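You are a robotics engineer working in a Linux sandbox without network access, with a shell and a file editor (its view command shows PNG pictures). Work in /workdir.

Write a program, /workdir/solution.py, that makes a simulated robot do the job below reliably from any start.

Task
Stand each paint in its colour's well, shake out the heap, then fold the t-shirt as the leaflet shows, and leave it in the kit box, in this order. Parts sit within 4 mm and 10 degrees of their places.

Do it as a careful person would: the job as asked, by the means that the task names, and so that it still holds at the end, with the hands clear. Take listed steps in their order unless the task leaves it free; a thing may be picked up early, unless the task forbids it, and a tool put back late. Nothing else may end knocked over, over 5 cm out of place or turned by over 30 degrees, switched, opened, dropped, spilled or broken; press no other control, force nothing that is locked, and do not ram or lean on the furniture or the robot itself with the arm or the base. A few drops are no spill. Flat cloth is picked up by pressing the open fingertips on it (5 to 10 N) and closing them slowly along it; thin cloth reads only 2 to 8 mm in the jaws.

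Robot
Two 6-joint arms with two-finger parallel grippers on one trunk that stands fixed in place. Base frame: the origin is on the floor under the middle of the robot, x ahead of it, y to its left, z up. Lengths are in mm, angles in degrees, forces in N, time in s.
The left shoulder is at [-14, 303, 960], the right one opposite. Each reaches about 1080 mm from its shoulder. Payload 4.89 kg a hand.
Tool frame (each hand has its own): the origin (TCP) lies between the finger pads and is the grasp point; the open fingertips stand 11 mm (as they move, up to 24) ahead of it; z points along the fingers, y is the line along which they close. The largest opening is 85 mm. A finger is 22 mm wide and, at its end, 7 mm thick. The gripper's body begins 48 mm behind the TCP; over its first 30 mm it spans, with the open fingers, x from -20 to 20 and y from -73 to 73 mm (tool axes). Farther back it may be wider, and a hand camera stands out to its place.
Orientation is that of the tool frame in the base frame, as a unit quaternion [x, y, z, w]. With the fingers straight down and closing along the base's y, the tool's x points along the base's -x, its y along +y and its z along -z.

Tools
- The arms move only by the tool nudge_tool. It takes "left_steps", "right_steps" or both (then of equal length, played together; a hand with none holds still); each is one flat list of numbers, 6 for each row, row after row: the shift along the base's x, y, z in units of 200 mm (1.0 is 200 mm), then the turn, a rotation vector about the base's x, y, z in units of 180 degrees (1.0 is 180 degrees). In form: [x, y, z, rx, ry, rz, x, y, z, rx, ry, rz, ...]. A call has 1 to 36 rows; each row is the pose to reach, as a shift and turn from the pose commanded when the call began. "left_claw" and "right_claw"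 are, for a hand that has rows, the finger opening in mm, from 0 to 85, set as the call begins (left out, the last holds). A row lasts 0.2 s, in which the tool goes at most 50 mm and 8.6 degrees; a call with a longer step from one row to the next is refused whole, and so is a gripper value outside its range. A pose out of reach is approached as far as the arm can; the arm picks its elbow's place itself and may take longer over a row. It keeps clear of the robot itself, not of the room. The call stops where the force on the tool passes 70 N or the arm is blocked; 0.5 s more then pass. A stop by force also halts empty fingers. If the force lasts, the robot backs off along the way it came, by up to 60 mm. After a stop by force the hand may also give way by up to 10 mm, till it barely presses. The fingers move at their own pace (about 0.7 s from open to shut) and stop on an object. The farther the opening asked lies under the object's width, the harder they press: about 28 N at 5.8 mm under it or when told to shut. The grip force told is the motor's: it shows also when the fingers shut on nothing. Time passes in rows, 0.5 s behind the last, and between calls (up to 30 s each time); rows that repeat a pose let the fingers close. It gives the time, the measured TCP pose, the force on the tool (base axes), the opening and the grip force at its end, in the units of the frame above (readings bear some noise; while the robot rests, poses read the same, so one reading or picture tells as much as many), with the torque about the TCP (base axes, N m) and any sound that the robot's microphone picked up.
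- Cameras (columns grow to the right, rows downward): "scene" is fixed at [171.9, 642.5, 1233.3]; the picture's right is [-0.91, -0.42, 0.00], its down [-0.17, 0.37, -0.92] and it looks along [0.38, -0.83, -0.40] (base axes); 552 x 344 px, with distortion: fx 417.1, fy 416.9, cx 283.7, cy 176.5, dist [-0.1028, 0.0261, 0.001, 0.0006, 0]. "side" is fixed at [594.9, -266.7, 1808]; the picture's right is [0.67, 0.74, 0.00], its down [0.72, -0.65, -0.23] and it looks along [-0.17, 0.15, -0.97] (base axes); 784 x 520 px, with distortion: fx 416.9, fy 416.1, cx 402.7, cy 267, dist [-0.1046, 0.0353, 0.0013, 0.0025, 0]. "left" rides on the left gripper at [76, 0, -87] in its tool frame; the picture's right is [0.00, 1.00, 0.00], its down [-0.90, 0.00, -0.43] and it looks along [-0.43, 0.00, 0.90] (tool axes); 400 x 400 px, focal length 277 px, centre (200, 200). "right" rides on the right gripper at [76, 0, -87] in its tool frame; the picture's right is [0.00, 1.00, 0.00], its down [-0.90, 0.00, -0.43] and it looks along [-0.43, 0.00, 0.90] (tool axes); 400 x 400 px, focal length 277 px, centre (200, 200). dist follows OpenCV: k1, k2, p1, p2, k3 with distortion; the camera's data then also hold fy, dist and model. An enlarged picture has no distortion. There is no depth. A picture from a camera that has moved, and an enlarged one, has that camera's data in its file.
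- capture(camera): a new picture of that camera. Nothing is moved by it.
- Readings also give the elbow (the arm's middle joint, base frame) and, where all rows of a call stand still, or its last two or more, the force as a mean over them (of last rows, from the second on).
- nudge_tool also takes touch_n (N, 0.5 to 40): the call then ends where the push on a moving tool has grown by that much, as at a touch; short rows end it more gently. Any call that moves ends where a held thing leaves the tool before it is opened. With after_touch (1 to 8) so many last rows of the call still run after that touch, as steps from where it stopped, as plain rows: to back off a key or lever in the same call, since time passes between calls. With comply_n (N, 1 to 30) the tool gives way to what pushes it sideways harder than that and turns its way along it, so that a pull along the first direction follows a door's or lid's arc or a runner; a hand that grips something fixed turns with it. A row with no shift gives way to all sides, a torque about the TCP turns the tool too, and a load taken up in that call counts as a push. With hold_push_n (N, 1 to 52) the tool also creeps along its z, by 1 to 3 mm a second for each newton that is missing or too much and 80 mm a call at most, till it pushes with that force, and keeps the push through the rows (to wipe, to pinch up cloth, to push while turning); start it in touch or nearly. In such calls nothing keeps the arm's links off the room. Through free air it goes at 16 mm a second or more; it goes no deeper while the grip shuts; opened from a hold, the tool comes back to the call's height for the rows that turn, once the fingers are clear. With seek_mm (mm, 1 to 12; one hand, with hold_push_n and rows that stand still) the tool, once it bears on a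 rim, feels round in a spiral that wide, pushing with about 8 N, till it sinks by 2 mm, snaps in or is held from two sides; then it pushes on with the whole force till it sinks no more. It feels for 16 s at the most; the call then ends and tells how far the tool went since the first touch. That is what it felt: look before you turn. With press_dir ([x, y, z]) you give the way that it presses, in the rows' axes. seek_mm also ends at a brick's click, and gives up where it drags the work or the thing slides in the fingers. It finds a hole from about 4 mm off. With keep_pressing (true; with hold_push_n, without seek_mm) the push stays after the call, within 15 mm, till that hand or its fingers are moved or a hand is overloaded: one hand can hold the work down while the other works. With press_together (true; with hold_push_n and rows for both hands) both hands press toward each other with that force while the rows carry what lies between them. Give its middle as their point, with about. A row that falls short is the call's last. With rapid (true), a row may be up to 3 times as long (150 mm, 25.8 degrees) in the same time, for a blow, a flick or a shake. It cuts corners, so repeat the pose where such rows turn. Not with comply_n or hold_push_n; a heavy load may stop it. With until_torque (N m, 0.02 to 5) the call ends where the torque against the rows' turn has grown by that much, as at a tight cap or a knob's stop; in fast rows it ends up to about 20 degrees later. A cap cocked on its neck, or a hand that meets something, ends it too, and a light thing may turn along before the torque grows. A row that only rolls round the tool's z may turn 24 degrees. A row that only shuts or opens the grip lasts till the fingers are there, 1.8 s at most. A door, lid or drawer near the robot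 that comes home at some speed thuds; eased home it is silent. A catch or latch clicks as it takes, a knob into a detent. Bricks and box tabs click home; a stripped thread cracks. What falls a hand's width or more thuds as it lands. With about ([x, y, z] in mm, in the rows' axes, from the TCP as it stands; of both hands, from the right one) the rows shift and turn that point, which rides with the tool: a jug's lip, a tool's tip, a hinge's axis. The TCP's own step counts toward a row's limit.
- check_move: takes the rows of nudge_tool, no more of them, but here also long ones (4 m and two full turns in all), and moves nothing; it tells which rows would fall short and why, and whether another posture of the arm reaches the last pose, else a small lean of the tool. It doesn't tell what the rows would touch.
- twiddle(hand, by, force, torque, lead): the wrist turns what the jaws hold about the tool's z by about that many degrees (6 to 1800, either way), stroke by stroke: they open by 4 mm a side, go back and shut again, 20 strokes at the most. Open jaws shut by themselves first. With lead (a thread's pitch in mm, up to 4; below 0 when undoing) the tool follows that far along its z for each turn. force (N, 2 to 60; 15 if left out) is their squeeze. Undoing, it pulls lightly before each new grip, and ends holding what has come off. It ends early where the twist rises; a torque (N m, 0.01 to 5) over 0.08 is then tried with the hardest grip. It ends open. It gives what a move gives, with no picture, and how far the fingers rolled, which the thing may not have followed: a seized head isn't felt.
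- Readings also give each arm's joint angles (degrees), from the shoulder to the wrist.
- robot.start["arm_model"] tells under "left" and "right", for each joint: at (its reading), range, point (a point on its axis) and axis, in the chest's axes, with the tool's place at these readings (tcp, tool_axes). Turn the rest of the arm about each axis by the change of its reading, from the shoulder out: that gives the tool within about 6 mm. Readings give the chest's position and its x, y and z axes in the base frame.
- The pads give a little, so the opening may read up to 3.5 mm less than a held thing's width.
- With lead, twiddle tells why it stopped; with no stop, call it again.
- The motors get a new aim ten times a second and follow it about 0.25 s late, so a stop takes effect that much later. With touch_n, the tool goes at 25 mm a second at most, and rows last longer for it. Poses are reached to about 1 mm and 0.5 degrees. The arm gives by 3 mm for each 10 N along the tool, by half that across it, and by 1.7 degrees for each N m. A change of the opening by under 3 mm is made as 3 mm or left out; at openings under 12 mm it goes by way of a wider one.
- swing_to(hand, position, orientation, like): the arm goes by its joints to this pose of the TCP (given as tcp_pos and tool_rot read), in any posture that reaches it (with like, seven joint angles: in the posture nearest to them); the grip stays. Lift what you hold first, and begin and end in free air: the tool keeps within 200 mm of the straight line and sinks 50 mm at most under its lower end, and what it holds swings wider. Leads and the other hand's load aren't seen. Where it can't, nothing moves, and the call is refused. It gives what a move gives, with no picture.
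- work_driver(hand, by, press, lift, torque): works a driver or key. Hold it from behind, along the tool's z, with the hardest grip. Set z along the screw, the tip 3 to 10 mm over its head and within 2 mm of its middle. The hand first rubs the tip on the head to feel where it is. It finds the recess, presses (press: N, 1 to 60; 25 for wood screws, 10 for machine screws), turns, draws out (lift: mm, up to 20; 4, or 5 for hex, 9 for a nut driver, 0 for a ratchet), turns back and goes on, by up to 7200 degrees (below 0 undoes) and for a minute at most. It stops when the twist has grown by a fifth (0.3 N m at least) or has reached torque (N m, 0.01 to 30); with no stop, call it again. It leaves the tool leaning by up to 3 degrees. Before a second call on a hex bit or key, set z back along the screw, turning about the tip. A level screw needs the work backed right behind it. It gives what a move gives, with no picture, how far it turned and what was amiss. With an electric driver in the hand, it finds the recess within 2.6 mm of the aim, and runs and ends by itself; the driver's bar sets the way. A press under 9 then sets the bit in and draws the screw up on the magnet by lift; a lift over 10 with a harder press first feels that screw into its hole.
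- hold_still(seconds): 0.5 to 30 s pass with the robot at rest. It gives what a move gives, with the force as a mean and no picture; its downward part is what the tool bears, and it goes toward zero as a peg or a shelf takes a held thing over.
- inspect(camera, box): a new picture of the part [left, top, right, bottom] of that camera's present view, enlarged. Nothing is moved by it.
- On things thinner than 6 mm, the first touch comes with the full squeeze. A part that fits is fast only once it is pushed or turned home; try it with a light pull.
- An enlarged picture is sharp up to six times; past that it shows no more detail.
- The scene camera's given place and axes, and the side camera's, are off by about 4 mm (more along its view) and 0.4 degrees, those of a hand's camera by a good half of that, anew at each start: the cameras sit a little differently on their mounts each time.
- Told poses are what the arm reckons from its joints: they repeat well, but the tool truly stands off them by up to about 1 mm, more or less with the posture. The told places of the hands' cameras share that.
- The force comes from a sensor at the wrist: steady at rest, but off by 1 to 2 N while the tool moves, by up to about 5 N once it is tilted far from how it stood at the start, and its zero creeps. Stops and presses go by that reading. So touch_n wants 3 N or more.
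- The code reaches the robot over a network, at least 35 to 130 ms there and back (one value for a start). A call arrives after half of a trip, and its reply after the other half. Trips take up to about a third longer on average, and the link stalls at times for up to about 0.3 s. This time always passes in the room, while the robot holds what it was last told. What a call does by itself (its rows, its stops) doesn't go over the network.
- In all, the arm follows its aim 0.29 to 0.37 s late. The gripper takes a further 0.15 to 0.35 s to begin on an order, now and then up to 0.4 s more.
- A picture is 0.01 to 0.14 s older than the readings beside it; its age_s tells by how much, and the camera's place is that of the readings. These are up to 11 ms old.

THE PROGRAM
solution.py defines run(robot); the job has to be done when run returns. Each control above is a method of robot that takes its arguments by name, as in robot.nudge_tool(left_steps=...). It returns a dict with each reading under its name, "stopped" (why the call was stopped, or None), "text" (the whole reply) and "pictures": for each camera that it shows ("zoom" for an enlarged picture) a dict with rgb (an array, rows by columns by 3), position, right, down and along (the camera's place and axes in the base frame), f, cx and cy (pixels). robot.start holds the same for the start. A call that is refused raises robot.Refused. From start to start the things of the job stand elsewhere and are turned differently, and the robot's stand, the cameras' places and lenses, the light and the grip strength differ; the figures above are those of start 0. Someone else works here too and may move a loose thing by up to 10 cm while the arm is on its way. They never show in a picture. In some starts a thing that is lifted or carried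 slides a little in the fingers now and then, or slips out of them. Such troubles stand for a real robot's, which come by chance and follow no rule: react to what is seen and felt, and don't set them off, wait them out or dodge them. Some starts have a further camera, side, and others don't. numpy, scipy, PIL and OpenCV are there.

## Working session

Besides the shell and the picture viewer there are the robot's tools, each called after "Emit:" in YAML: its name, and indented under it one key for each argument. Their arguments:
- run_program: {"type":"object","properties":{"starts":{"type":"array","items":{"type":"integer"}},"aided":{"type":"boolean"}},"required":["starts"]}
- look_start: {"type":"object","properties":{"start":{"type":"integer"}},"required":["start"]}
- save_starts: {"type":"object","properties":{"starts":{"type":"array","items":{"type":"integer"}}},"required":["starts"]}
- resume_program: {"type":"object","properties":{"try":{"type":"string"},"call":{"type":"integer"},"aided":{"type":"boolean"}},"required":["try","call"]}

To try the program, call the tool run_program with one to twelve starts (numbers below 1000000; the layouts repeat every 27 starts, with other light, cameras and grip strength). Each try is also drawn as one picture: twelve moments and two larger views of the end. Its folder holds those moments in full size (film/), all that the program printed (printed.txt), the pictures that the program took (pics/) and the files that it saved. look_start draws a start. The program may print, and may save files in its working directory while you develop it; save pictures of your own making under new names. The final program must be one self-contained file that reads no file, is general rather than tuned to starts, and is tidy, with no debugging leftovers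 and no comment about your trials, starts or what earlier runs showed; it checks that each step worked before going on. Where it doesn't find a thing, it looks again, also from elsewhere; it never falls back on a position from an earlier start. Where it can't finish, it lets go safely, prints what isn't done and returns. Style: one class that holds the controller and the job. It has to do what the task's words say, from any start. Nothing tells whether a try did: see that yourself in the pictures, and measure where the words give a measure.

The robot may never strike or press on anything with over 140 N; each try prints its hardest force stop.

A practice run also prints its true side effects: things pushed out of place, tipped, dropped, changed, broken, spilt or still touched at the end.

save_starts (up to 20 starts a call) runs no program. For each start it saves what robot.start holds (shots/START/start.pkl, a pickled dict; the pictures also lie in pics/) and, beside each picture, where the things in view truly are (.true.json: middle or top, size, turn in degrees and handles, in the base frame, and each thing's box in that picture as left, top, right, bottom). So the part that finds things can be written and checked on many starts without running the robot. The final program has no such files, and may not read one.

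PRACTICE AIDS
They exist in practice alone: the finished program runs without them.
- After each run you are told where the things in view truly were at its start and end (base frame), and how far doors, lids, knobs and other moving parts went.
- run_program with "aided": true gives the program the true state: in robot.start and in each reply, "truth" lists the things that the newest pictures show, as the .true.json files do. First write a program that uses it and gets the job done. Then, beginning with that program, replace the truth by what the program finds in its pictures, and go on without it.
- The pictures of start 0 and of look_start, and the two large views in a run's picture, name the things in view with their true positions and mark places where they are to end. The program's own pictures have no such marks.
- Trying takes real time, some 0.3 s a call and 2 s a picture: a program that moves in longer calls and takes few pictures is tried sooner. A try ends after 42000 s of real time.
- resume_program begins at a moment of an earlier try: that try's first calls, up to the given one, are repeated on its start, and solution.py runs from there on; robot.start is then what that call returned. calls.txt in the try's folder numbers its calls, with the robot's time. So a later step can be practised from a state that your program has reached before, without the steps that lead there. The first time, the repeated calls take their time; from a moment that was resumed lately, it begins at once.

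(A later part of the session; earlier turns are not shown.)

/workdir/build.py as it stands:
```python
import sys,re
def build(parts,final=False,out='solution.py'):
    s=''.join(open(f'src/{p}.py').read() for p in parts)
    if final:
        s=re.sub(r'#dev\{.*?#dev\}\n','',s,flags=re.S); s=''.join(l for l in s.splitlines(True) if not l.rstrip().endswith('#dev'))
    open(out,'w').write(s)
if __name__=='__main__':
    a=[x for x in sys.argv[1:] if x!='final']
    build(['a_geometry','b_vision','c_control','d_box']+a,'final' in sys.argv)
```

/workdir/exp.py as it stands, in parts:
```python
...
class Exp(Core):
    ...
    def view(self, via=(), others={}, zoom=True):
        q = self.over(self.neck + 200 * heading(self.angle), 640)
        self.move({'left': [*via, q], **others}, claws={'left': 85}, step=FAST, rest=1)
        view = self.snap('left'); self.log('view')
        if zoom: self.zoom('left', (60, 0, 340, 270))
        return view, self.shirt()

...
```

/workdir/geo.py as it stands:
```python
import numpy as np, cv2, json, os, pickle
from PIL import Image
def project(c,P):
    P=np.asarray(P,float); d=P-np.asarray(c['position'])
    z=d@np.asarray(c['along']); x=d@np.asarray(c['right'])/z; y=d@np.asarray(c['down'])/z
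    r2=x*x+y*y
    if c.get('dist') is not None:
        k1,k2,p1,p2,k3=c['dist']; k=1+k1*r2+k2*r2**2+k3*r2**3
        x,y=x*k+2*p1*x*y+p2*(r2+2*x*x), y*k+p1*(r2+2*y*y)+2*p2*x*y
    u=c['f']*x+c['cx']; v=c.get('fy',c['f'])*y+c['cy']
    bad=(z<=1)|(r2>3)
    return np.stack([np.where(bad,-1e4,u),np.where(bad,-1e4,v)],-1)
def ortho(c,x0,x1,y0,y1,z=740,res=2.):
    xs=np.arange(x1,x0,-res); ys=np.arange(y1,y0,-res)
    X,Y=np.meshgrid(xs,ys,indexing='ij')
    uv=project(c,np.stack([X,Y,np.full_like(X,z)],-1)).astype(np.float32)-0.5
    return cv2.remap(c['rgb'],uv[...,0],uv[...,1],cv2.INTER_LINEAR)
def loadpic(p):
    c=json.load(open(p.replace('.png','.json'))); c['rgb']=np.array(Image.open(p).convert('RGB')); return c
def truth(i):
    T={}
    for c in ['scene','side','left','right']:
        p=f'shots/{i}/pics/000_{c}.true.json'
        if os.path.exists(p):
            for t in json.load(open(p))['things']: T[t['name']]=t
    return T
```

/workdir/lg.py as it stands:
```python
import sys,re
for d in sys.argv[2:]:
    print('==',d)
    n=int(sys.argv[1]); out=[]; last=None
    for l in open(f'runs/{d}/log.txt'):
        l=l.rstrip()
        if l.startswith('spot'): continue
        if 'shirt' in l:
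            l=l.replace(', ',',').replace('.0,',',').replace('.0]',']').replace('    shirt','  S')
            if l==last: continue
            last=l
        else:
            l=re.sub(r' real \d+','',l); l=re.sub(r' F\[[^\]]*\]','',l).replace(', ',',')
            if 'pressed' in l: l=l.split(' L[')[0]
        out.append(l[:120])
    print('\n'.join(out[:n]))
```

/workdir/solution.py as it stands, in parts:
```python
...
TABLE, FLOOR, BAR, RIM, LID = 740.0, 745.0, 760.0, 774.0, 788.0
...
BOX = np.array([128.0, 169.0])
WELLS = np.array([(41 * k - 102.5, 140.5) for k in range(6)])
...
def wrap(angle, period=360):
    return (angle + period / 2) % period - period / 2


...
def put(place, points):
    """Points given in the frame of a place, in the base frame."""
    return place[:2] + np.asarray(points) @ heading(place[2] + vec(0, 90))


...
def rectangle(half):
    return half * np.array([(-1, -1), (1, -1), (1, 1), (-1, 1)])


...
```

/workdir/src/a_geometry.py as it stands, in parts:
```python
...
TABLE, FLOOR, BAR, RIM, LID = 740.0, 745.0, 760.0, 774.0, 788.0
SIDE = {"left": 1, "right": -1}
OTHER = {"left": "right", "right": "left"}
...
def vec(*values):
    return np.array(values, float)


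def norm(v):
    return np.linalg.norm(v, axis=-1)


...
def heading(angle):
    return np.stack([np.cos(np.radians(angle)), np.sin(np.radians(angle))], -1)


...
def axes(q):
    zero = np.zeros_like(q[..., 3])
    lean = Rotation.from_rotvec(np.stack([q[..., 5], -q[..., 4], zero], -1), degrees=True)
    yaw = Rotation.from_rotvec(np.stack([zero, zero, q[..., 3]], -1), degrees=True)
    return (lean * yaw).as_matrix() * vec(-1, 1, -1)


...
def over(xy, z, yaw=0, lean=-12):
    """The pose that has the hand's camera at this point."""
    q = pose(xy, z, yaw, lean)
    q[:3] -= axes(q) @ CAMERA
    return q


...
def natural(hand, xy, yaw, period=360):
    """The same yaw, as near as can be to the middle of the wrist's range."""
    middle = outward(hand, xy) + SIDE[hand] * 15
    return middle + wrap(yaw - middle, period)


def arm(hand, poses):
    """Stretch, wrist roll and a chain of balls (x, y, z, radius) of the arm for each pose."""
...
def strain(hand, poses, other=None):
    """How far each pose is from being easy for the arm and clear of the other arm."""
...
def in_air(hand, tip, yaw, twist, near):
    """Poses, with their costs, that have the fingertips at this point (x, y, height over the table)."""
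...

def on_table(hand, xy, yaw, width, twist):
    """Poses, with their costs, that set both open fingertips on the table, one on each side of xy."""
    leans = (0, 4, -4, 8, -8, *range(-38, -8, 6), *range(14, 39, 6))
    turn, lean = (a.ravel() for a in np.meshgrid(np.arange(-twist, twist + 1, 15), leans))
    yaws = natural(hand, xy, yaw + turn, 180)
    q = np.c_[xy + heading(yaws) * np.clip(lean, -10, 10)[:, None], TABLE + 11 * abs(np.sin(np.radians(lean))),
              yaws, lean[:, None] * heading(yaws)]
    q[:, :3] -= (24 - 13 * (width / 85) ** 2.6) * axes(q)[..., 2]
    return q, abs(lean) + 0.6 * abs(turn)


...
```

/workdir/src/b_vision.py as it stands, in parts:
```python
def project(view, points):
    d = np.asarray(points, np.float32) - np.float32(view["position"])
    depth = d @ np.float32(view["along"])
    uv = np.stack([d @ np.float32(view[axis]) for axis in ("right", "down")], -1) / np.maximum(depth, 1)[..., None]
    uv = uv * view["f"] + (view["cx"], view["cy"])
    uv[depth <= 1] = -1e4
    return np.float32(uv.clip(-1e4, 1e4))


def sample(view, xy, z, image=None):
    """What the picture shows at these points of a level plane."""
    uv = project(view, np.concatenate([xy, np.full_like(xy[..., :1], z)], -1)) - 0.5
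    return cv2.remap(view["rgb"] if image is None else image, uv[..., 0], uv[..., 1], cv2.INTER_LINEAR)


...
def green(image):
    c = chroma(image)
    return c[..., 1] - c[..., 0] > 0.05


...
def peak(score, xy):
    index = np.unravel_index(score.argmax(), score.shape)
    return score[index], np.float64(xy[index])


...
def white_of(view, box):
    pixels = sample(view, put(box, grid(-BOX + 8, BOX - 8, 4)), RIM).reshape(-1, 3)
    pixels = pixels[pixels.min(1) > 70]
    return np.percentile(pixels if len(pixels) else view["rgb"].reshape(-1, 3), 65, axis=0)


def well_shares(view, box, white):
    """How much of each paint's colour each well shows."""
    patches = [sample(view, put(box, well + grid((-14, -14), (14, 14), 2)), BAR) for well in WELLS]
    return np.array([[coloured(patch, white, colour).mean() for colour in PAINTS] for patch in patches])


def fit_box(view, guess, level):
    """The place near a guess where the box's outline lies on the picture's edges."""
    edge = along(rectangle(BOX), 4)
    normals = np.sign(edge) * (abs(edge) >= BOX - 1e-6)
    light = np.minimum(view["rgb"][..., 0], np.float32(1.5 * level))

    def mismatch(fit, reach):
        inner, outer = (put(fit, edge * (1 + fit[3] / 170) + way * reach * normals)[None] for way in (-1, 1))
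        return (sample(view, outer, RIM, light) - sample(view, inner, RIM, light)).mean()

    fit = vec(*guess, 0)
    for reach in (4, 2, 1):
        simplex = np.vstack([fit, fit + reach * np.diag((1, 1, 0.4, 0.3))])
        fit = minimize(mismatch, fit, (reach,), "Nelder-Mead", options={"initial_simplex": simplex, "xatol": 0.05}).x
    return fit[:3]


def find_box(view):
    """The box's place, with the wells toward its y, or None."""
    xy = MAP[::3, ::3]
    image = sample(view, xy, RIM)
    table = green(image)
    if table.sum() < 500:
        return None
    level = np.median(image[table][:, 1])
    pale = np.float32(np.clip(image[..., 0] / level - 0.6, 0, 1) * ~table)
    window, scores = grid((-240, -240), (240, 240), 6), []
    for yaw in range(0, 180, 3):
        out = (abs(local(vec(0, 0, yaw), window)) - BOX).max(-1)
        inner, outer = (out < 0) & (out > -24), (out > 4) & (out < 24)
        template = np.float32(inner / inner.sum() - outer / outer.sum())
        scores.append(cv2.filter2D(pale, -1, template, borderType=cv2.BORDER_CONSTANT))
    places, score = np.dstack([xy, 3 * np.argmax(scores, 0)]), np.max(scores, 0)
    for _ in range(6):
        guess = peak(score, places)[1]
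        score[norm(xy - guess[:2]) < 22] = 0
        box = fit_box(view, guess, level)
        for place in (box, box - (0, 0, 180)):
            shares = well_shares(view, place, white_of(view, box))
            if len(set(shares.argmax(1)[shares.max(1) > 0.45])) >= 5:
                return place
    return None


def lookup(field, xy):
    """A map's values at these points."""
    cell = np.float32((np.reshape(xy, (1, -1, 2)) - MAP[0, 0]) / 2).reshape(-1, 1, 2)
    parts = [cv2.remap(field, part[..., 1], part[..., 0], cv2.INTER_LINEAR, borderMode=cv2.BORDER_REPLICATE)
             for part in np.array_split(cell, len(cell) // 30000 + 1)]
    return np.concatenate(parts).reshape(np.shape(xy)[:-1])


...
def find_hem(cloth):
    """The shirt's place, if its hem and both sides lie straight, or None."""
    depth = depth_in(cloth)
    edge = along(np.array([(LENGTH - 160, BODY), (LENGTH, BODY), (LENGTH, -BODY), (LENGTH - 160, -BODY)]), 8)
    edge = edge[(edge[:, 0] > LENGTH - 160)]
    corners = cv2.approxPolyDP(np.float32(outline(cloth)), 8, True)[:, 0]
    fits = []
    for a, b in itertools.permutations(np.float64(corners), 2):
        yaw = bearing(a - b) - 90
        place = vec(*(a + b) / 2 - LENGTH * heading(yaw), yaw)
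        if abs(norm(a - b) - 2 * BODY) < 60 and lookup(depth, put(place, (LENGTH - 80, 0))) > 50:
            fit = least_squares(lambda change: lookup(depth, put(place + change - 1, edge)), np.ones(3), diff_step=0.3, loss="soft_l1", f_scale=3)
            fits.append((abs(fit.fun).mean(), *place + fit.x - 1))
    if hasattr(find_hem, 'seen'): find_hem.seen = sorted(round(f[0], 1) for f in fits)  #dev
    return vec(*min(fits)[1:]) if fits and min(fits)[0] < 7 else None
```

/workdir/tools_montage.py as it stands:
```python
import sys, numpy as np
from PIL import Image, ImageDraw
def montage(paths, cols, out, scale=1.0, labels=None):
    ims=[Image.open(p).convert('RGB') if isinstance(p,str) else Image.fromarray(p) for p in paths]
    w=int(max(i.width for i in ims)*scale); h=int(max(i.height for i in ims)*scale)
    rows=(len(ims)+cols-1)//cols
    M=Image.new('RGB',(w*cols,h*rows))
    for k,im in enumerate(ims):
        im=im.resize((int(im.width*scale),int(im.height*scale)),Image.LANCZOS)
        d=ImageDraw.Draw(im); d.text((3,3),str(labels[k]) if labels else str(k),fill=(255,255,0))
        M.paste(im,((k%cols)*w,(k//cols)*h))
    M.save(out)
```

View /workdir/view/m.png

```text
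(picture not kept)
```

```bash
cd /workdir && python lg.py 40 007_start14 007_start3 007_start8 && cat shots/0/pics/000_scene.true.json | python -c "
import json,sys
d=json.load(sys.stdin)
for t in d['things']:
    if 'shirt' in t['name'] or 'box' in t['name']: print(t)
print({k:v for k,v in d.items() if k!='things'})"
```

```text
== 007_start14
  S [[813,-137,741],[884,-122,741],[949,-219,741],[829,-54,741]] [977,-140,745] 0.2 851.0
variant 14 ('plain',15,'hem','perp','perp')
[5.5s] pressed 6.0
[7.8s] pinched L[526,520,1359,0,-12,0] o85.1 R[923,-218,767,25,0,0] o0.8
[11.0s] pressed 8.6
[16.9s] pinched L[526,520,1360,0,-12,0] o85.1 R[923,-218,769,25,0,0] o2.7
[25.0s] shaken L[526,520,1359,0,-12,0] o85.1 R[492,22,1457,-30,18,19] o2.3
  S [[476,-26,1264],[462,0,1317],[503,6,1426],[493,89,1025]] [489,-21,1210] 0.13 1445.0
  S [[476,-26,1264],[462,-1,1317],[503,6,1426],[492,90,1025]] [489,-21,1210] 0.13 1445.0
  S [[476,-26,1264],[462,-1,1317],[503,6,1426],[492,90,1025]] [489,-21,1210] 0.12 1445.0
[36.9s] air grasp L[491,93,1043,-85,5,-60] o2.3 R[492,22,1457,-30,18,19] o2.3
[40.9s] pair L[561,709,1184,-90,0,0] o2.3 R[560,301,1182,-65,-1,26] o1.9
[45.2s] taut 484 L[560,798,1184,-90,0,0] o2.3 R[560,302,1182,-65,-1,27] o1.9
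  S [[552,685,894],[636,409,883],[562,312,1139],[559,801,1166]] [563,538,1088] 0.17 1204.0
[54.1s] laid L[351,747,790,-90,0,0] o2.3 R[355,274,790,-65,-7,-3] o2.3
[59.1s] view L[536,510,1279,0,-12,0] o85.1 R[356,273,790,-65,-7,-3] o1.9
  S [[573,671,742],[634,350,742],[353,260,748],[357,687,741]] [413,461,746] 0.65 778.0
had the cuff already
[63.3s] pressed 6.4
[69.0s] pinched L[352,662,767,104,0,0] o6.1 R[356,273,790,-65,-7,-3] o1.9
[72.1s] pair L[561,705,1181,115,0,0] o4.9 R[554,306,1181,-65,15,21] o1.9
  stopped: stopped in row 10 (left hand): the force on the tool changed by as much as was asked; the
[76.2s] taut 466 L[560,783,1181,115,0,0] o4.9 R[554,308,1181,-65,15,21] o1.9
  S [[726,683,808],[712,369,797],[725,284,1076],[697,754,1091]] [718,513,1022] 0.13 1116.0
[86.9s] laid L[351,732,777,115,0,0] o4.9 R[354,286,776,-65,-6,4] o2.3
[92.8s] view L[536,510,1280,0,-12,0] o85.1 R[560,-520,1100,0,0,0] o31.9
  S [[637,671,750],[636,360,747],[346,286,764],[351,758,741]] [427,516,746] 0.71 767.0
frame [array([155.,349.]),array([-155., 355.]),array([-236.,  67.]),array([236., 61.])]
[96.6s] pressed 3.1
[102.3s] pinched L[615,373,766,-1,0,0] o3.0 R[560,-520,1101,0,0,0] o31.9
[104.1s] carried L[617,483,770,-1,0,0] o2.7 R[561,-520,1101,0,0,0] o31.9
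  S [[645,678,742],[633,477,755],[396,295,763],[366,756,741]] [432,513,746] 0.63 774.0
[109.8s] pressed 0.7
[110.7s] pressed 4.5
[112.2s] pinched L[430,328,764,-1,0,0] o0.0 R[560,-520,1101,0,0,0] o31.9
[115.4s] pressed 1.9
[116.3s] pressed 6.1
[118.4s] pinched L[430,328,764,-1,0,0] o0.0 R[560,-520,1101,0,0,0] o31.9
[120.9s] carried L[385,547,770,-1,0,0] o0.0 R[560,-520,1101,0,0,0] o31.9
  S [[646,679,742],[632,477,755],[393,296,764],[367,758,741]] [432,516,746] 0.61 809.0
== 007_start3
  S [[876,-110,741],[949,-116,741],[985,-227,741],[915,-35,741]] [1033,-159,745] 0.2 851.0
variant 3 ('back',5,'hem','para','wide')
[5.9s] pressed 4.3
[11.6s] pinched L[526,520,1359,0,-12,0] o85.2 R[962,-219,767,9,4,1] o0.0
[14.7s] pressed 10.1
[16.8s] pinched L[526,520,1359,0,-12,0] o85.2 R[962,-218,770,9,4,1] o1.9
[24.9s] shaken L[527,519,1358,0,-12,0] o85.2 R[492,22,1458,-30,18,18] o1.6
  S [[487,14,1258],[487,14,1314],[491,-83,1106],[470,123,1048]] [551,27,1017] 0.17 1443.0
  S [[487,14,1257],[486,14,1314],[491,-83,1106],[470,124,1048]] [551,27,1017] 0.17 1443.0
  S [[487,13,1258],[486,14,1314],[489,-83,1107],[471,121,1047]] [551,25,1017] 0.17 1443.0
[36.8s] air grasp L[469,128,1066,-85,5,-60] o1.6 R[492,22,1458,-30,18,18] o1.6
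[39.9s] pair L[600,570,1184,-90,0,0] o1.6 R[599,182,1184,-65,2,16] o1.6
  stopped: stopped in row 10 (left hand): the force on the tool changed by as much as was asked; the
[44.1s] taut 458 L[600,651,1183,-90,0,0] o1.6 R[599,185,1184,-65,2,16] o1.6
  S [[596,315,1021],[573,225,1038],[686,307,868],[584,637,1151]] [656,532,955] 0.29 1174.0
[52.9s] laid L[392,604,790,-90,0,0] o1.6 R[392,156,790,-65,0,0] o1.6
[57.7s] view L[576,380,1280,0,-12,0] o85.2 R[393,155,790,-65,0,0] o1.6
  S [[516,271,744],[489,207,742],[697,268,750],[356,447,741]] [569,482,771] 0.57 783.0
[61.3s] pressed 7.6
[63.6s] pinched L[374,433,767,-10,-8,1] o4.3 R[392,156,790,-65,0,0] o1.6
[66.7s] pair L[599,519,1182,-65,0,0] o4.0 R[596,234,1183,-65,10,12] o1.6
[71.0s] taut 370 L[599,610,1181,-65,0,0] o4.0 R[596,235,1182,-65,10,12] o1.6
  S [[713,274,930],[715,218,977],[749,292,758],[744,576,1096]] [769,508,895] 0.21 1113.0
[82.0s] laid L[392,559,776,-65,0,0] o4.0 R[392,200,776,-65,0,0] o1.6
[87.7s] view L[576,380,1279,0,-12,0] o85.2 R[560,-520,1100,0,0,0] o31.6
  S [[502,276,742],[469,245,742],[692,292,749],[371,578,741]] [578,524,746] 0.63 784.0
frame [array([ 12.,225.]),array([-12.,264.]),array([192.,161.]),array([-192., -33.])]
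[91.4s] pressed 11.9
[97.0s] pinched L[491,298,769,-60,0,0] o3.7 R[560,-520,1100,0,0,0] o31.6
[99.7s] carried L[582,93,768,-60,0,0] o3.7 R[559,-520,1100,0,0,0] o31.6
  SHORT left [-1. -0. -7.  0.  0. -0.]
  S [[572,78,744],[539,82,745],[764,102,749],[405,360,743]] [643,325,753] 0.55 788.0
[106.2s] view L[576,380,1279,0,-12,0] o85.2 R[560,-520,1100,0,0,0] o31.6
[110.0s] pressed 11.9
[115.7s] pinched L[562,95,769,31,0,0] o3.1 R[560,-520,1100,0,0,0] o31.6
[118.5s] carried L[319,162,768,30,0,0] o2.8 R[560,-520,1100,0,0,0] o31.6
  SHORT left [-2.  1. -7.  0. -1.  0.]
  S [[332,141,742],[299,148,744],[505,74,748],[441,434,741]] [566,236,759] 0.52 783.0
[125.0s] view L[576,380,1278,0,-12,0] o85.2 R[560,-520,1100,0,0,0] o31.6
[128.8s] pressed 11.3
== 007_start8
  S [[787,-9,741],[855,18,741],[936,-65,741],[789,76,741]] [949,17,745] 0.21 851.0
variant 8 ('fling',5,'three','para','perp')
[5.4s] pressed 4.5
[6.9s] pinched L[526,520,1359,0,-12,0] o85.1 R[912,-67,766,35,3,2] o0.0
[9.4s] pressed 9.5
[15.2s] pinched L[526,520,1359,0,-12,0] o85.1 R[911,-68,768,35,3,3] o3.2
[22.9s] shaken L[526,520,1359,0,-12,0] o85.1 R[493,22,1457,-30,18,19] o1.6
  S [[465,-1,1259],[478,4,1298],[497,-67,1093],[433,95,1050]] [562,45,1003] 0.15 1439.0
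  S [[466,-1,1259],[479,4,1298],[497,-66,1094],[434,95,1050]] [562,45,1003] 0.15 1439.0
  S [[468,-5,1260],[480,0,1299],[510,-78,1096],[436,73,1048]] [560,40,1003] 0.15 1439.0
[34.0s] air grasp L[433,99,1068,-85,5,-60] o1.6 R[493,22,1457,-30,18,19] o1.6
[37.6s] pair L[561,649,1184,-90,0,0] o1.6 R[556,266,1184,-65,9,13] o1.6
  stopped: stopped in row 10 (left hand): the force on the tool changed by as much as was asked; the
[42.0s] taut 458 L[561,731,1183,-90,0,0] o1.6 R[556,267,1184,-65,9,13] o1.6
  S [[522,390,1018],[518,314,1027],[590,397,851],[537,704,1140]] [602,627,956] 0.25 1167.0
[50.9s] laid L[351,685,790,-90,0,0] o1.6 R[352,236,790,-65,0,0] o1.6
[55.8s] view L[535,460,1279,0,-12,0] o85.1 R[352,236,790,-65,0,0] o1.6
  S [[468,345,744],[456,311,742],[648,359,750],[326,547,741]] [525,576,769] 0.54 788.0
[59.4s] pressed 8.0
[62.3s] pinched L[341,531,769,-19,-13,5] o4.5 R[352,235,791,-65,0,0] o1.6
[65.3s] pair L[560,609,1180,-65,0,0] o3.8 R[560,300,1182,-65,0,26] o1.6
[69.6s] taut 388 L[560,699,1180,-65,0,0] o3.8 R[560,300,1181,-65,0,26] o1.6
  S [[681,356,929],[674,300,964],[716,407,770],[713,666,1087]] [760,601,929] 0.23 1115.0
[77.3s] laid L[352,649,776,-65,0,0] o3.8 R[352,272,776,-65,0,0] o1.6
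[83.2s] view L[536,461,1279,0,-12,0] o85.1 R[560,-519,1101,0,0,0] o31.7
  S [[478,359,742],[456,340,742],[667,387,749],[358,665,741]] [548,615,763] 0.61 787.0
frame [array([  8.,234.]),array([ -8.,258.]),array([184.,160.]),array([-184., -32.])]
[87.0s] pressed 9.7
[92.6s] pinched L[467,382,767,-59,0,0] o3.5 R[560,-520,1100,0,0,0] o31.7
[95.1s] carried L[565,183,767,-59,0,0] o2.6 R[560,-520,1100,0,0,0] o31.7
  S [[564,169,742],[550,173,745],[737,219,754],[414,457,741]] [612,427,764] 0.52 805.0
[101.4s] view L[536,460,1278,0,-12,0] o85.1 R[560,-520,1100,0,0,0] o31.7
  S [[564,169,742],[550,173,745],[737,218,754],[414,457,741]] [611,427,764] 0.52 794.0
[105.2s] pressed 9.0
[110.8s] pinched L[573,184,769,30,1,0] o5.8 R[560,-520,1100,0,0,0] o31.7
[113.9s] carried L[309,248,770,30,-12,9] o2.9 R[560,-520,1100,0,0,0] o31.7
  SHORT left [-5.  2. -9.  0. -1. -0.]
  S [[297,244,742],[278,245,742],[455,171,753],[438,515,741]] [535,342,764] 0.5 786.0
[120.2s] view L[536,460,1278,0,-12,0] o85.1 R[560,-520,1100,0,0,0] o31.7
[123.8s] pressed 4.1
{'name': 'kit box', 'centre': [421.0, -195.0, 757.0], 'size': [256.0, 338.0, 34.0], 'yaw': 64.0, 'tilt': 0, 'foot_top_z': [740.0, 774.0], 'box': [250, 172, 430, 274]}
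{'name': 'kit box inside', 'top': [443.0, -206.0, 745.0], 'size': [246.0, 278.0], 'yaw': 64.0}
{'name': 'yellow t-shirt', 'centre': [874.0, -281.0, 772.0], 'corners': [[776.0, -224.0, 744.0], [914.0, -401.0, 748.0], [970.0, -330.0, 742.0], [809.0, -177.0, 743.0]], 'top_z': 851.0, 'own_corners': [[794.0, -280.0, 741.0], [867.0, -277.0, 741.0], [917.0, -382.0, 741.0], [823.0, -200.0, 741.0]], 'lies_open': 0.2, 'neck': [956.0, -308.0, 745.0], 'box': [174, 139, 228, 191]}
{'time_s': 0.0}
```

```bash
cd /workdir && cat v6.py && python - <<'E'
import pickle,numpy as np
L=pickle.load(open('layouts.pkl','rb'))
from geo import truth
for i in range(27):
    l=L[i];T=truth(i);b=T['kit box'];s=T['yellow t-shirt']
    print(i,'xf',l.get('xf2'),'yl',round(l['yl']),'box',np.int32(b['centre'][:2]),round(b['yaw']),'heap',np.int32(s['centre'][:2]),'leaf',np.int32(l['L']).tolist())
E
```

```text
from solution import *
from geo import loadpic, truth
from tools_montage import montage
import glob
find_hem.seen=0
def draw(v,m,marks=(),lines=(),c=None,z=744,r=330):
    c=MAP[m].mean(0) if c is None else c
    g=c-grid((-r,-r),(r,r),r/165); im=np.ascontiguousarray(sample(v,g,z)); px=lambda p: np.int32(((c+r-np.asarray(p))*165/r)[...,::-1])
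    if m is not None: cv2.polylines(im,[px(outline(m))],True,(255,0,255),1)
    for l in lines: cv2.polylines(im,[px(l)],True,(0,255,255),1)
    for p in marks: cv2.circle(im,tuple(px(p).tolist()),3,(255,0,0),-1)
    return im
if __name__=='__main__':
    for f in ['35/pics/139_left','35/pics/148_left','35/pics/150_left']: print(find_box(loadpic(f'runs/008_start{f}.png')))
    ims=[];L=[]
    for s in (0,1,3,6,7,8,12,13,14,18,20,23):
        v=loadpic(sorted(glob.glob(f'runs/007_start{s}/pics/*_right.png'))[1]); t=time.time(); m=find_cloth(v)
        tip,w=find_tip(m,lambda p:-0.15*p[:,1]); ims.append(draw(v,m,[tip,tip+22*w],r=150)); L.append(f'{s} {time.time()-t:.2f}')
    for f in ['14/pics/038','14/pics/057','14/pics/082','8/pics/037','8/pics/056','6/pics/056','23/pics/057','3/pics/057','1/pics/057','6/pics/038','23/pics/038','3/pics/038']:
        fs=glob.glob(f'runs/007_start{f[:-1]}?_left.png'); v=loadpic(sorted(fs)[-1]); m=find_cloth(v); t=time.time(); p=find_hem(m)
        tip,w=find_tip(m,lambda p:p[:,0])
        ims.append(draw(v,m,[tip,tip+22*w],[] if p is None else [put(p,SHIRT)])); L.append(f'{f} {find_hem.seen[:2]} {print_area(v,m)} {time.time()-t:.2f}'.replace('np.float32','').replace('np.float64',''))
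    montage(ims,6,'view/m.png',1,L)
0 xf 192.0 yl 832 box [ 421 -195] 64 heap [ 874 -281] leaf [[680, 327], [702, -91], [895, -81], [873, 337]]
1 xf 236.0 yl 904 box [463  46] 165 heap [ 858 -222] leaf [[684, 397], [757, -16], [947, 16], [874, 430]]
2 xf 236.0 yl 1016 box [521  36] 68 heap [873  46] leaf [[762, 553], [754, 133], [947, 130], [955, 550]]
3 xf 284.0 yl 948 box [600 -18] 1 heap [ 955 -121] leaf [[762, 484], [805, 67], [997, 87], [954, 504]]
4 xf 192.0 yl 1032 box [452   8] -67 heap [827 -31] leaf [[696, 582], [696, 162], [889, 162], [889, 582]]
5 xf 240.0 yl 992 box [471 -42] -125 heap [857 -71] leaf [[713, 459], [735, 40], [928, 50], [906, 469]]
6 xf 236.0 yl 932 box [454 -55] -175 heap [ 879 -109] leaf [[793, 419], [691, 11], [878, -35], [980, 372]]
7 xf 196.0 yl 728 box [353  42] -13 heap [ 855 -136] leaf [[715, 570], [606, 165], [792, 115], [901, 520]]
8 xf 232.0 yl 884 box [429  59] -90 heap [862  17] leaf [[744, 678], [715, 259], [907, 245], [936, 664]]
9 xf 192.0 yl 868 box [476 -43] 52 heap [832 -55] leaf [[708, 510], [708, 90], [901, 90], [901, 510]]
10 xf 100.0 yl 984 box [384  23] -162 heap [839 -71] leaf [[725, 537], [616, 132], [802, 82], [911, 487]]
11 xf 188.0 yl 992 box [414  91] 87 heap [849 -15] leaf [[639, 469], [741, 61], [928, 108], [826, 516]]
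12 xf 192.0 yl 932 box [359 -24] 90 heap [ 821 -130] leaf [[704, 492], [675, 73], [867, 59], [896, 478]]
13 xf 184.0 yl 984 box [469  41] -84 heap [832 -72] leaf [[702, 451], [716, 31], [909, 38], [895, 458]]
14 xf 248.0 yl 992 box [543 123] 156 heap [ 891 -125] leaf [[747, 417], [776, -1], [968, 12], [939, 431]]
15 xf 236.0 yl 884 box [490 -27] 125 heap [ 905 -166] leaf [[740, 381], [740, -39], [933, -39], [933, 381]]
16 xf 184.0 yl 1048 box [480  78] 67 heap [856 -27] leaf [[722, 585], [700, 166], [893, 156], [915, 575]]
17 xf 236.0 yl 936 box [543  24] 147 heap [ 917 -102] leaf [[758, 460], [758, 40], [951, 40], [951, 460]]
18 xf 244.0 yl 1088 box [461  93] 38 heap [933  34] leaf [[688, 619], [725, 201], [917, 218], [880, 636]]
19 xf 228.0 yl 920 box [468  44] -99 heap [ 877 -187] leaf [[677, 392], [821, -2], [1002, 63], [858, 458]]
20 xf 228.0 yl 876 box [ 499 -127] -78 heap [ 901 -181] leaf [[767, 437], [716, 20], [908, -3], [959, 413]]
21 xf 244.0 yl 1016 box [448  16] 145 heap [879 -52] leaf [[739, 518], [753, 98], [946, 105], [932, 525]]
22 xf 288.0 yl 956 box [586 103] -175 heap [ 969 -122] leaf [[815, 422], [786, 3], [978, -10], [1007, 408]]
23 xf 288.0 yl 1004 box [550 143] -132 heap [948   6] leaf [[795, 497], [817, 78], [1010, 88], [988, 507]]
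24 xf 184.0 yl 1036 box [437  66] -58 heap [839 -25] leaf [[736, 546], [663, 132], [853, 99], [926, 513]]
25 xf 292.0 yl 1068 box [543  78] -143 heap [927 -12] leaf [[779, 554], [808, 135], [1000, 149], [971, 568]]
26 xf 240.0 yl 932 box [484 -39] -124 heap [ 899 -181] leaf [[742, 506], [771, 87], [963, 101], [934, 520]]
```

```bash
cd /workdir && python - <<'E'
import re
p='src/a_geometry.py'; s=open(p).read()
i=s.index('def on_table('); 
s=s[:i]+'''def on_table(xy, yaw, width, twist):
    """Poses, with their costs, that set both open fingertips on the table, one on each side of xy."""
    leans = (0, 4, -4, 8, -8, *range(-38, -8, 6), *range(14, 39, 6))
    turn, lean = (a.ravel() for a in np.meshgrid(np.arange(-twist, twist + 1, 15), leans))
    ahead = heading(yaw + turn)
    q = np.c_[xy + ahead * np.clip(lean, -10, 10)[:, None], TABLE + 11 * abs(np.sin(np.radians(lean))),
              yaw + turn, lean[:, None] * ahead]
    q[:, :3] -= (24 - 13 * (width / 85) ** 2.6) * axes(q)[..., 2]
    return q, abs(lean) + 0.6 * abs(turn)


def easiest(options):
    """Of each hand's poses and costs, the poses that go best together."""
    poses = {}
    for hand in ([*options] * 2)[:2 * len(options) - 1]:
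        q, cost = options[hand]
        poses[hand] = q[(cost + strain(hand, q, poses.get(OTHER[hand]))).argmin()]
    return poses


def route(starts, tracks, twist=0):
    """The hands' paths from their starts along tracks: rows of the fingertips' x, y, height and turn."""
    paths = {hand: [starts[hand]] for hand in tracks}
    for rows in zip(*tracks.values()):
        options = {hand: in_air(hand, vec(*row[:3]), starts[hand][3] + row[3], twist, paths[hand][-1])
                   for hand, row in zip(tracks, rows)}
        for hand, q in easiest(options).items():
            paths[hand].append(q)
    return paths


def effort(paths):
    """The greatest strain on the way, when the hands go through these poses in step."""
    dense = {hand: np.concatenate(np.linspace(path[:-1], path[1:], 8)) for hand, path in paths.items()}
    return max(strain(hand, dense[hand], dense.get(OTHER[hand])).max() for hand in dense)


def plan(pinches, tracks, width, twist=0, hands=None):
    """The easiest paths on which a hand each takes a pinch (x, y, yaw) along a track."""
    plans = []
    for order in [hands] if hands else itertools.permutations(SIDE, len(pinches)):
        for spins in itertools.product((0, 180), repeat=len(pinches)):
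            starts = easiest({hand: on_table(pinch[:2], natural(hand, pinch, pinch[2] + spin), width, twist)
                              for hand, pinch, spin in zip(order, pinches, spins)})
            paths = route(starts, dict(zip(order, tracks)), twist)
            ease = sum(norm(np.array(path)[:, 4:]).mean() + norm(path[0][4:]) + abs(arm(hand, path)[1]).max() / 12
                       for hand, path in paths.items())
            plans.append((effort(paths) + ease / 2, paths))
    return min(plans, key=lambda option: option[0])[1]


def arch(start, end, drop, height=0.35):
    """The track on which an edge is folded over."""
    rise = height * norm(end - start)
    return [(*start + f * (end - start), drop * f + rise * np.sin(np.pi * f), 0) for f in (0.12, 0.3, 0.5, 0.7, 0.88, 1)]
'''
open(p,'w').write(s)

p='src/b_vision.py'; s=open(p).read()
old=s[s.index('    for _ in range(6):\n        guess = peak'):s.index('def lookup')]
new='''    fits = []
    for _ in range(4):
        guess = peak(score, places)[1]
        score[norm(xy - guess[:2]) < 22] = 0
        box = fit_box(view, guess, level)
        for place in (box, box - (0, 0, 180)):
            shares = well_shares(view, place, white_of(view, box))
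            if len(set(shares.argmax(1)[shares.max(1) > 0.45])) >= 5:
                fits.append((shares.max(1).sum(), *place))
    return vec(*max(fits)[1:]) if fits else None


'''
s=s.replace(old,new).replace("min(fits)[0] < 7","min(fits)[0] < 3.8")
open(p,'w').write(s)
E
python build.py x_paints && cat > v7.py <<'E'
from solution import *
from geo import loadpic
import glob,json,re
bad=0;n=0;T=0
for d in sorted(glob.glob('runs/008_*')):
    out=[]
    for f in sorted(glob.glob(d+'/pics/*_left.png')+glob.glob(d+'/pics/*_right.png')):
        v=loadpic(f); h=v['position'][2]-740
        if h<390 or '000_' in f: continue
        t=time.time(); b=find_box(v); T+=time.time()-t; n+=1
        out.append(f[-13:-4].strip('/_')[:5]+str(None if b is None else b.round().astype(int).tolist()).replace(' ',''))
    if d[-2:] in ('35','44','29'): print(d,' '.join(out))
print(n,T/n)
E
python v7.py
```

```text
Traceback (most recent call last):
  File "/workdir/v7.py", line 10, in <module>
    t=time.time(); b=find_box(v); T+=time.time()-t; n+=1
                     ~~~~~~~~^^^
  File "/workdir/solution.py", line 343, in find_box
    xy = MAP[::3, ::3]
         ^^^
NameError: name 'MAP' is not defined. Did you mean: 'map'?
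```

```bash
cd /workdir && printf '\n\nMAP = grid((100, -600), (1100, 1100), 2)\n' >> src/a_geometry.py && head -3 src/b_vision.py | cat -A | head -3 && python build.py x_paints && python v7.py
```

```text
def project(view, points):$
    d = np.asarray(points, np.float32) - np.float32(view["position"])$
    depth = d @ np.float32(view["along"])$
runs/008_start29 002_r[524,32,69] 003_lNone 007_l[521,34,69] 018_l[521,34,69] 024_l[521,34,68] 030_l[521,34,68] 036_l[521,34,68] 042_l[521,34,69] 048_l[522,34,69] 054_l[521,34,69] 060_l[521,34,69] 066_l[522,34,69]
runs/008_start35 002_r[428,58,-90] 003_l[429,65,-89] 007_l[432,61,-90] 018_l[431,62,-90] 024_l[431,62,-90] 030_l[431,62,-90] 046_l[431,62,-90] 063_l[431,61,-90] 079_l[431,61,-90] 095_l[431,61,-89] 111_l[431,61,-90] 126_l[446,62,-89] 130_l[447,62,-89] 139_l[435,519,-90] 141_l[435,519,-90] 144_l[419,519,-90] 146_l[434,520,-90] 148_l[419,518,-90] 150_l[435,520,-90]
runs/008_start44 002_r[541,25,148] 003_lNone 007_l[545,25,147] 029_l[544,24,148] 047_l[545,24,148] 064_l[545,24,148] 080_l[545,24,148] 086_l[545,24,148] 092_l[545,24,148] 098_l[544,24,148] 113_l[544,24,148] 129_l[545,24,148] 132_l[545,24,148] 142_l[390,517,101] 144_l[390,517,101] 146_l[389,516,101] 148_l[390,516,101] 157_l[398,519,100] 159_l[398,519,100] 162_l[398,518,100] 164_l[398,519,100] 173_l[398,519,99] 175_l[398,519,100] 177_l[397,518,100] 179_l[398,519,100] 188_l[403,519,98] 190_l[403,519,98] 193_l[402,518,98] 195_l[403,519,98] 204_l[404,520,97] 206_l[404,520,97] 208_l[403,519,97] 210_l[404,520,97] 219_l[404,519,97] 221_l[404,520,97] 223_l[403,518,97] 225_l[404,519,97]
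200 0.4127919256687164
```

```bash
cd /workdir && cat > /tmp/m.py <<'E'
import sys; sys.path.insert(0,'/workdir')
from solution import *
from geo import loadpic
from tools_montage import montage
ims=[]
for f in ['139','141','144']:
    v=loadpic(f'runs/008_start35/pics/{f}_left.png'); b=find_box(v); im=cv2.resize(v['rgb'],None,fx=1.5,fy=1.5)
    for bb,c in((b,(255,0,0)),):
        uv=project(v,np.c_[put(bb,rectangle(BOX)),[RIM]*4])*1.5; cv2.polylines(im,[np.int32(uv)],True,c,1)
        for w in project(v,np.c_[put(bb,WELLS),[LID]*6])*1.5: cv2.circle(im,tuple(np.int32(w).tolist()),3,(255,255,0),-1)
    print(b,well_shares(v,b,white_of(v,b)).max(1).round(2))
    ims.append(im)
montage(ims,3,'view/m.png',0.8)
E
python /tmp/m.py
```

```text
[434.51690675 519.31492381 -90.14964304] [0.83 0.91 0.85 0.86 0.8  0.99]
[434.60988743 519.36491503 -90.22925086] [0.81 0.89 0.84 0.86 0.81 0.99]
[418.65755684 518.86651602 -90.13891334] [0.86 0.96 0.8  0.96 0.86 0.97]
```

View /workdir/view/m.png

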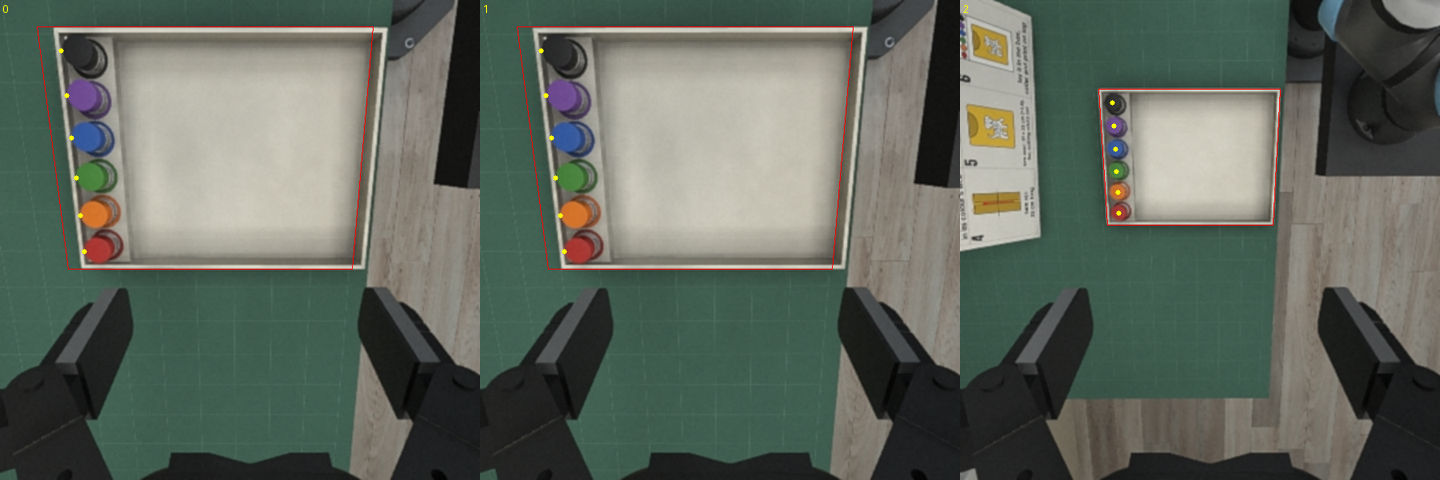

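```bash
cd /workdir && python - <<'E'
p='src/b_vision.py'; s=open(p).read()
old=s[s.index('    light = np.minimum(view'):s.index('def find_box')]
new='''    solid = cv2.GaussianBlur(np.float32(~green(view["rgb"])), (0, 0), 3)
    light = np.minimum(view["rgb"][..., 0], np.float32(1.5 * level))

    def mismatch(fit, image, reach):
        inner, outer = (put(fit, edge * (1 + fit[3] / 170) + way * reach * normals)[None] for way in (-1, 1))
        return (sample(view, outer, RIM, image) - sample(view, inner, RIM, image)).mean()

    fit = vec(*guess, 0)
    for image, reach in ((solid, 10), (light, 3), (light, 1)):
        simplex = np.vstack([fit, fit + reach * np.diag((1, 1, 0.4, 0.3 * (image is light)))])
        options = {"initial_simplex": simplex, "xatol": 0.05}
        fit = minimize(mismatch, fit, (image, reach), "Nelder-Mead", options=options).x
    return fit[:3]


'''
s=s.replace(old,new); open(p,'w').write(s)
E
python build.py x_paints && cat > v7.py <<'E'
from solution import *
from geo import loadpic, truth
import glob,json,re
n=0;T=0
for d in sorted(glob.glob('runs/008_*')):
    out=[]; k=int(d[-2:])%27; b0=truth(k)['kit box']; b0=vec(*b0['centre'][:2],b0['yaw'])
    for f in sorted(glob.glob(d+'/pics/*_left.png')+glob.glob(d+'/pics/*_right.png')):
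        v=loadpic(f); h=v['position'][2]-740
        if h<390 or '000_' in f: continue
        t=time.time(); b=find_box(v); T+=time.time()-t; n+=1
        if b is not None and norm((b-b0)[:2])<8 and abs(wrap(b-b0)[2])<2: out.append('%d'%norm((b-b0)[:2])); continue
        out.append(f[-13:-4].strip('/_')[:5]+str(None if b is None else b.round().astype(int).tolist()).replace(' ',''))
    print(d[-2:],' '.join(out)[:330])
print(n,T/n)
E
python v7.py
```

```text
27 1 003_lNone 1 2 1 1 1 1 1 2 1 2 1
29 5 003_lNone 1 1 1 2 2 1 2 2 2 1
30 1 003_lNone 5 7 7 7 080_l[604,-6,0] 096_l[604,-6,0] 7 114_l[604,-6,-1] 124_l[475,528,-91] 126_l[475,528,-91] 0
34 3 003_l[354,54,-14] 2 1 2 2 2 2 2 2 2 135_l[376,510,92] 137_l[376,510,92] 4
35 0 003_lNone 3 3 3 3 3 3 3 3 2 3 3 139_l[419,519,-90] 141_l[419,519,-90] 144_l[419,519,-90] 146_l[419,520,-90] 148_l[419,518,-90] 150_l[419,520,-90]
37 5 003_lNone 0 1 1 1 1 1 1 1 123_lNone 126_lNone 128_l[381,421,125] 130_l[379,421,125] 140_l[373,520,89] 142_l[373,520,89] 151_lNone 154_lNone 156_l[360,345,114] 158_l[358,347,114] 168_l[378,39,-163]
38 2 003_l[412,136,87] 0 0 0 0 0 0 0 0 0 0
41 6 003_lNone 1 1 0 1 1 1 1 1 123_l[420,520,91] 125_l[420,520,91] 3
44 2 003_lNone 1 1 1 1 1 1 1 1 1 1 1 142_l[390,517,101] 144_l[390,517,101] 146_l[389,516,101] 148_l[390,516,101] 157_l[398,519,100] 159_l[398,519,100] 162_l[398,518,100] 164_l[398,519,100] 173_l[398,519,99] 175_l[398,519,100] 177_l[397,518,100] 179_l[398,519,100] 188_l[403,519,98] 190_l[403,519,98] 193_l[402,518,98] 195_l[403,519,9
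46 3 003_l[481,138,-100] 2 2 2 2 2 2 5 6 6 129_l[420,521,-91] 131_l[420,521,-91] 133_l[420,521,-90] 136_l[420,520,-90] 138_l[420,521,-91] 4
47 2 003_lNone 1 1 1 1 1 0 1 1 1 1 1
50 1 003_lNone 3 3 3 2 2 2 2 2 3 134_l[472,524,91] 136_l[472,524,91] 146_l[534,168,-142] 148_l[535,168,-142] 6
200 0.41075091004371644
```

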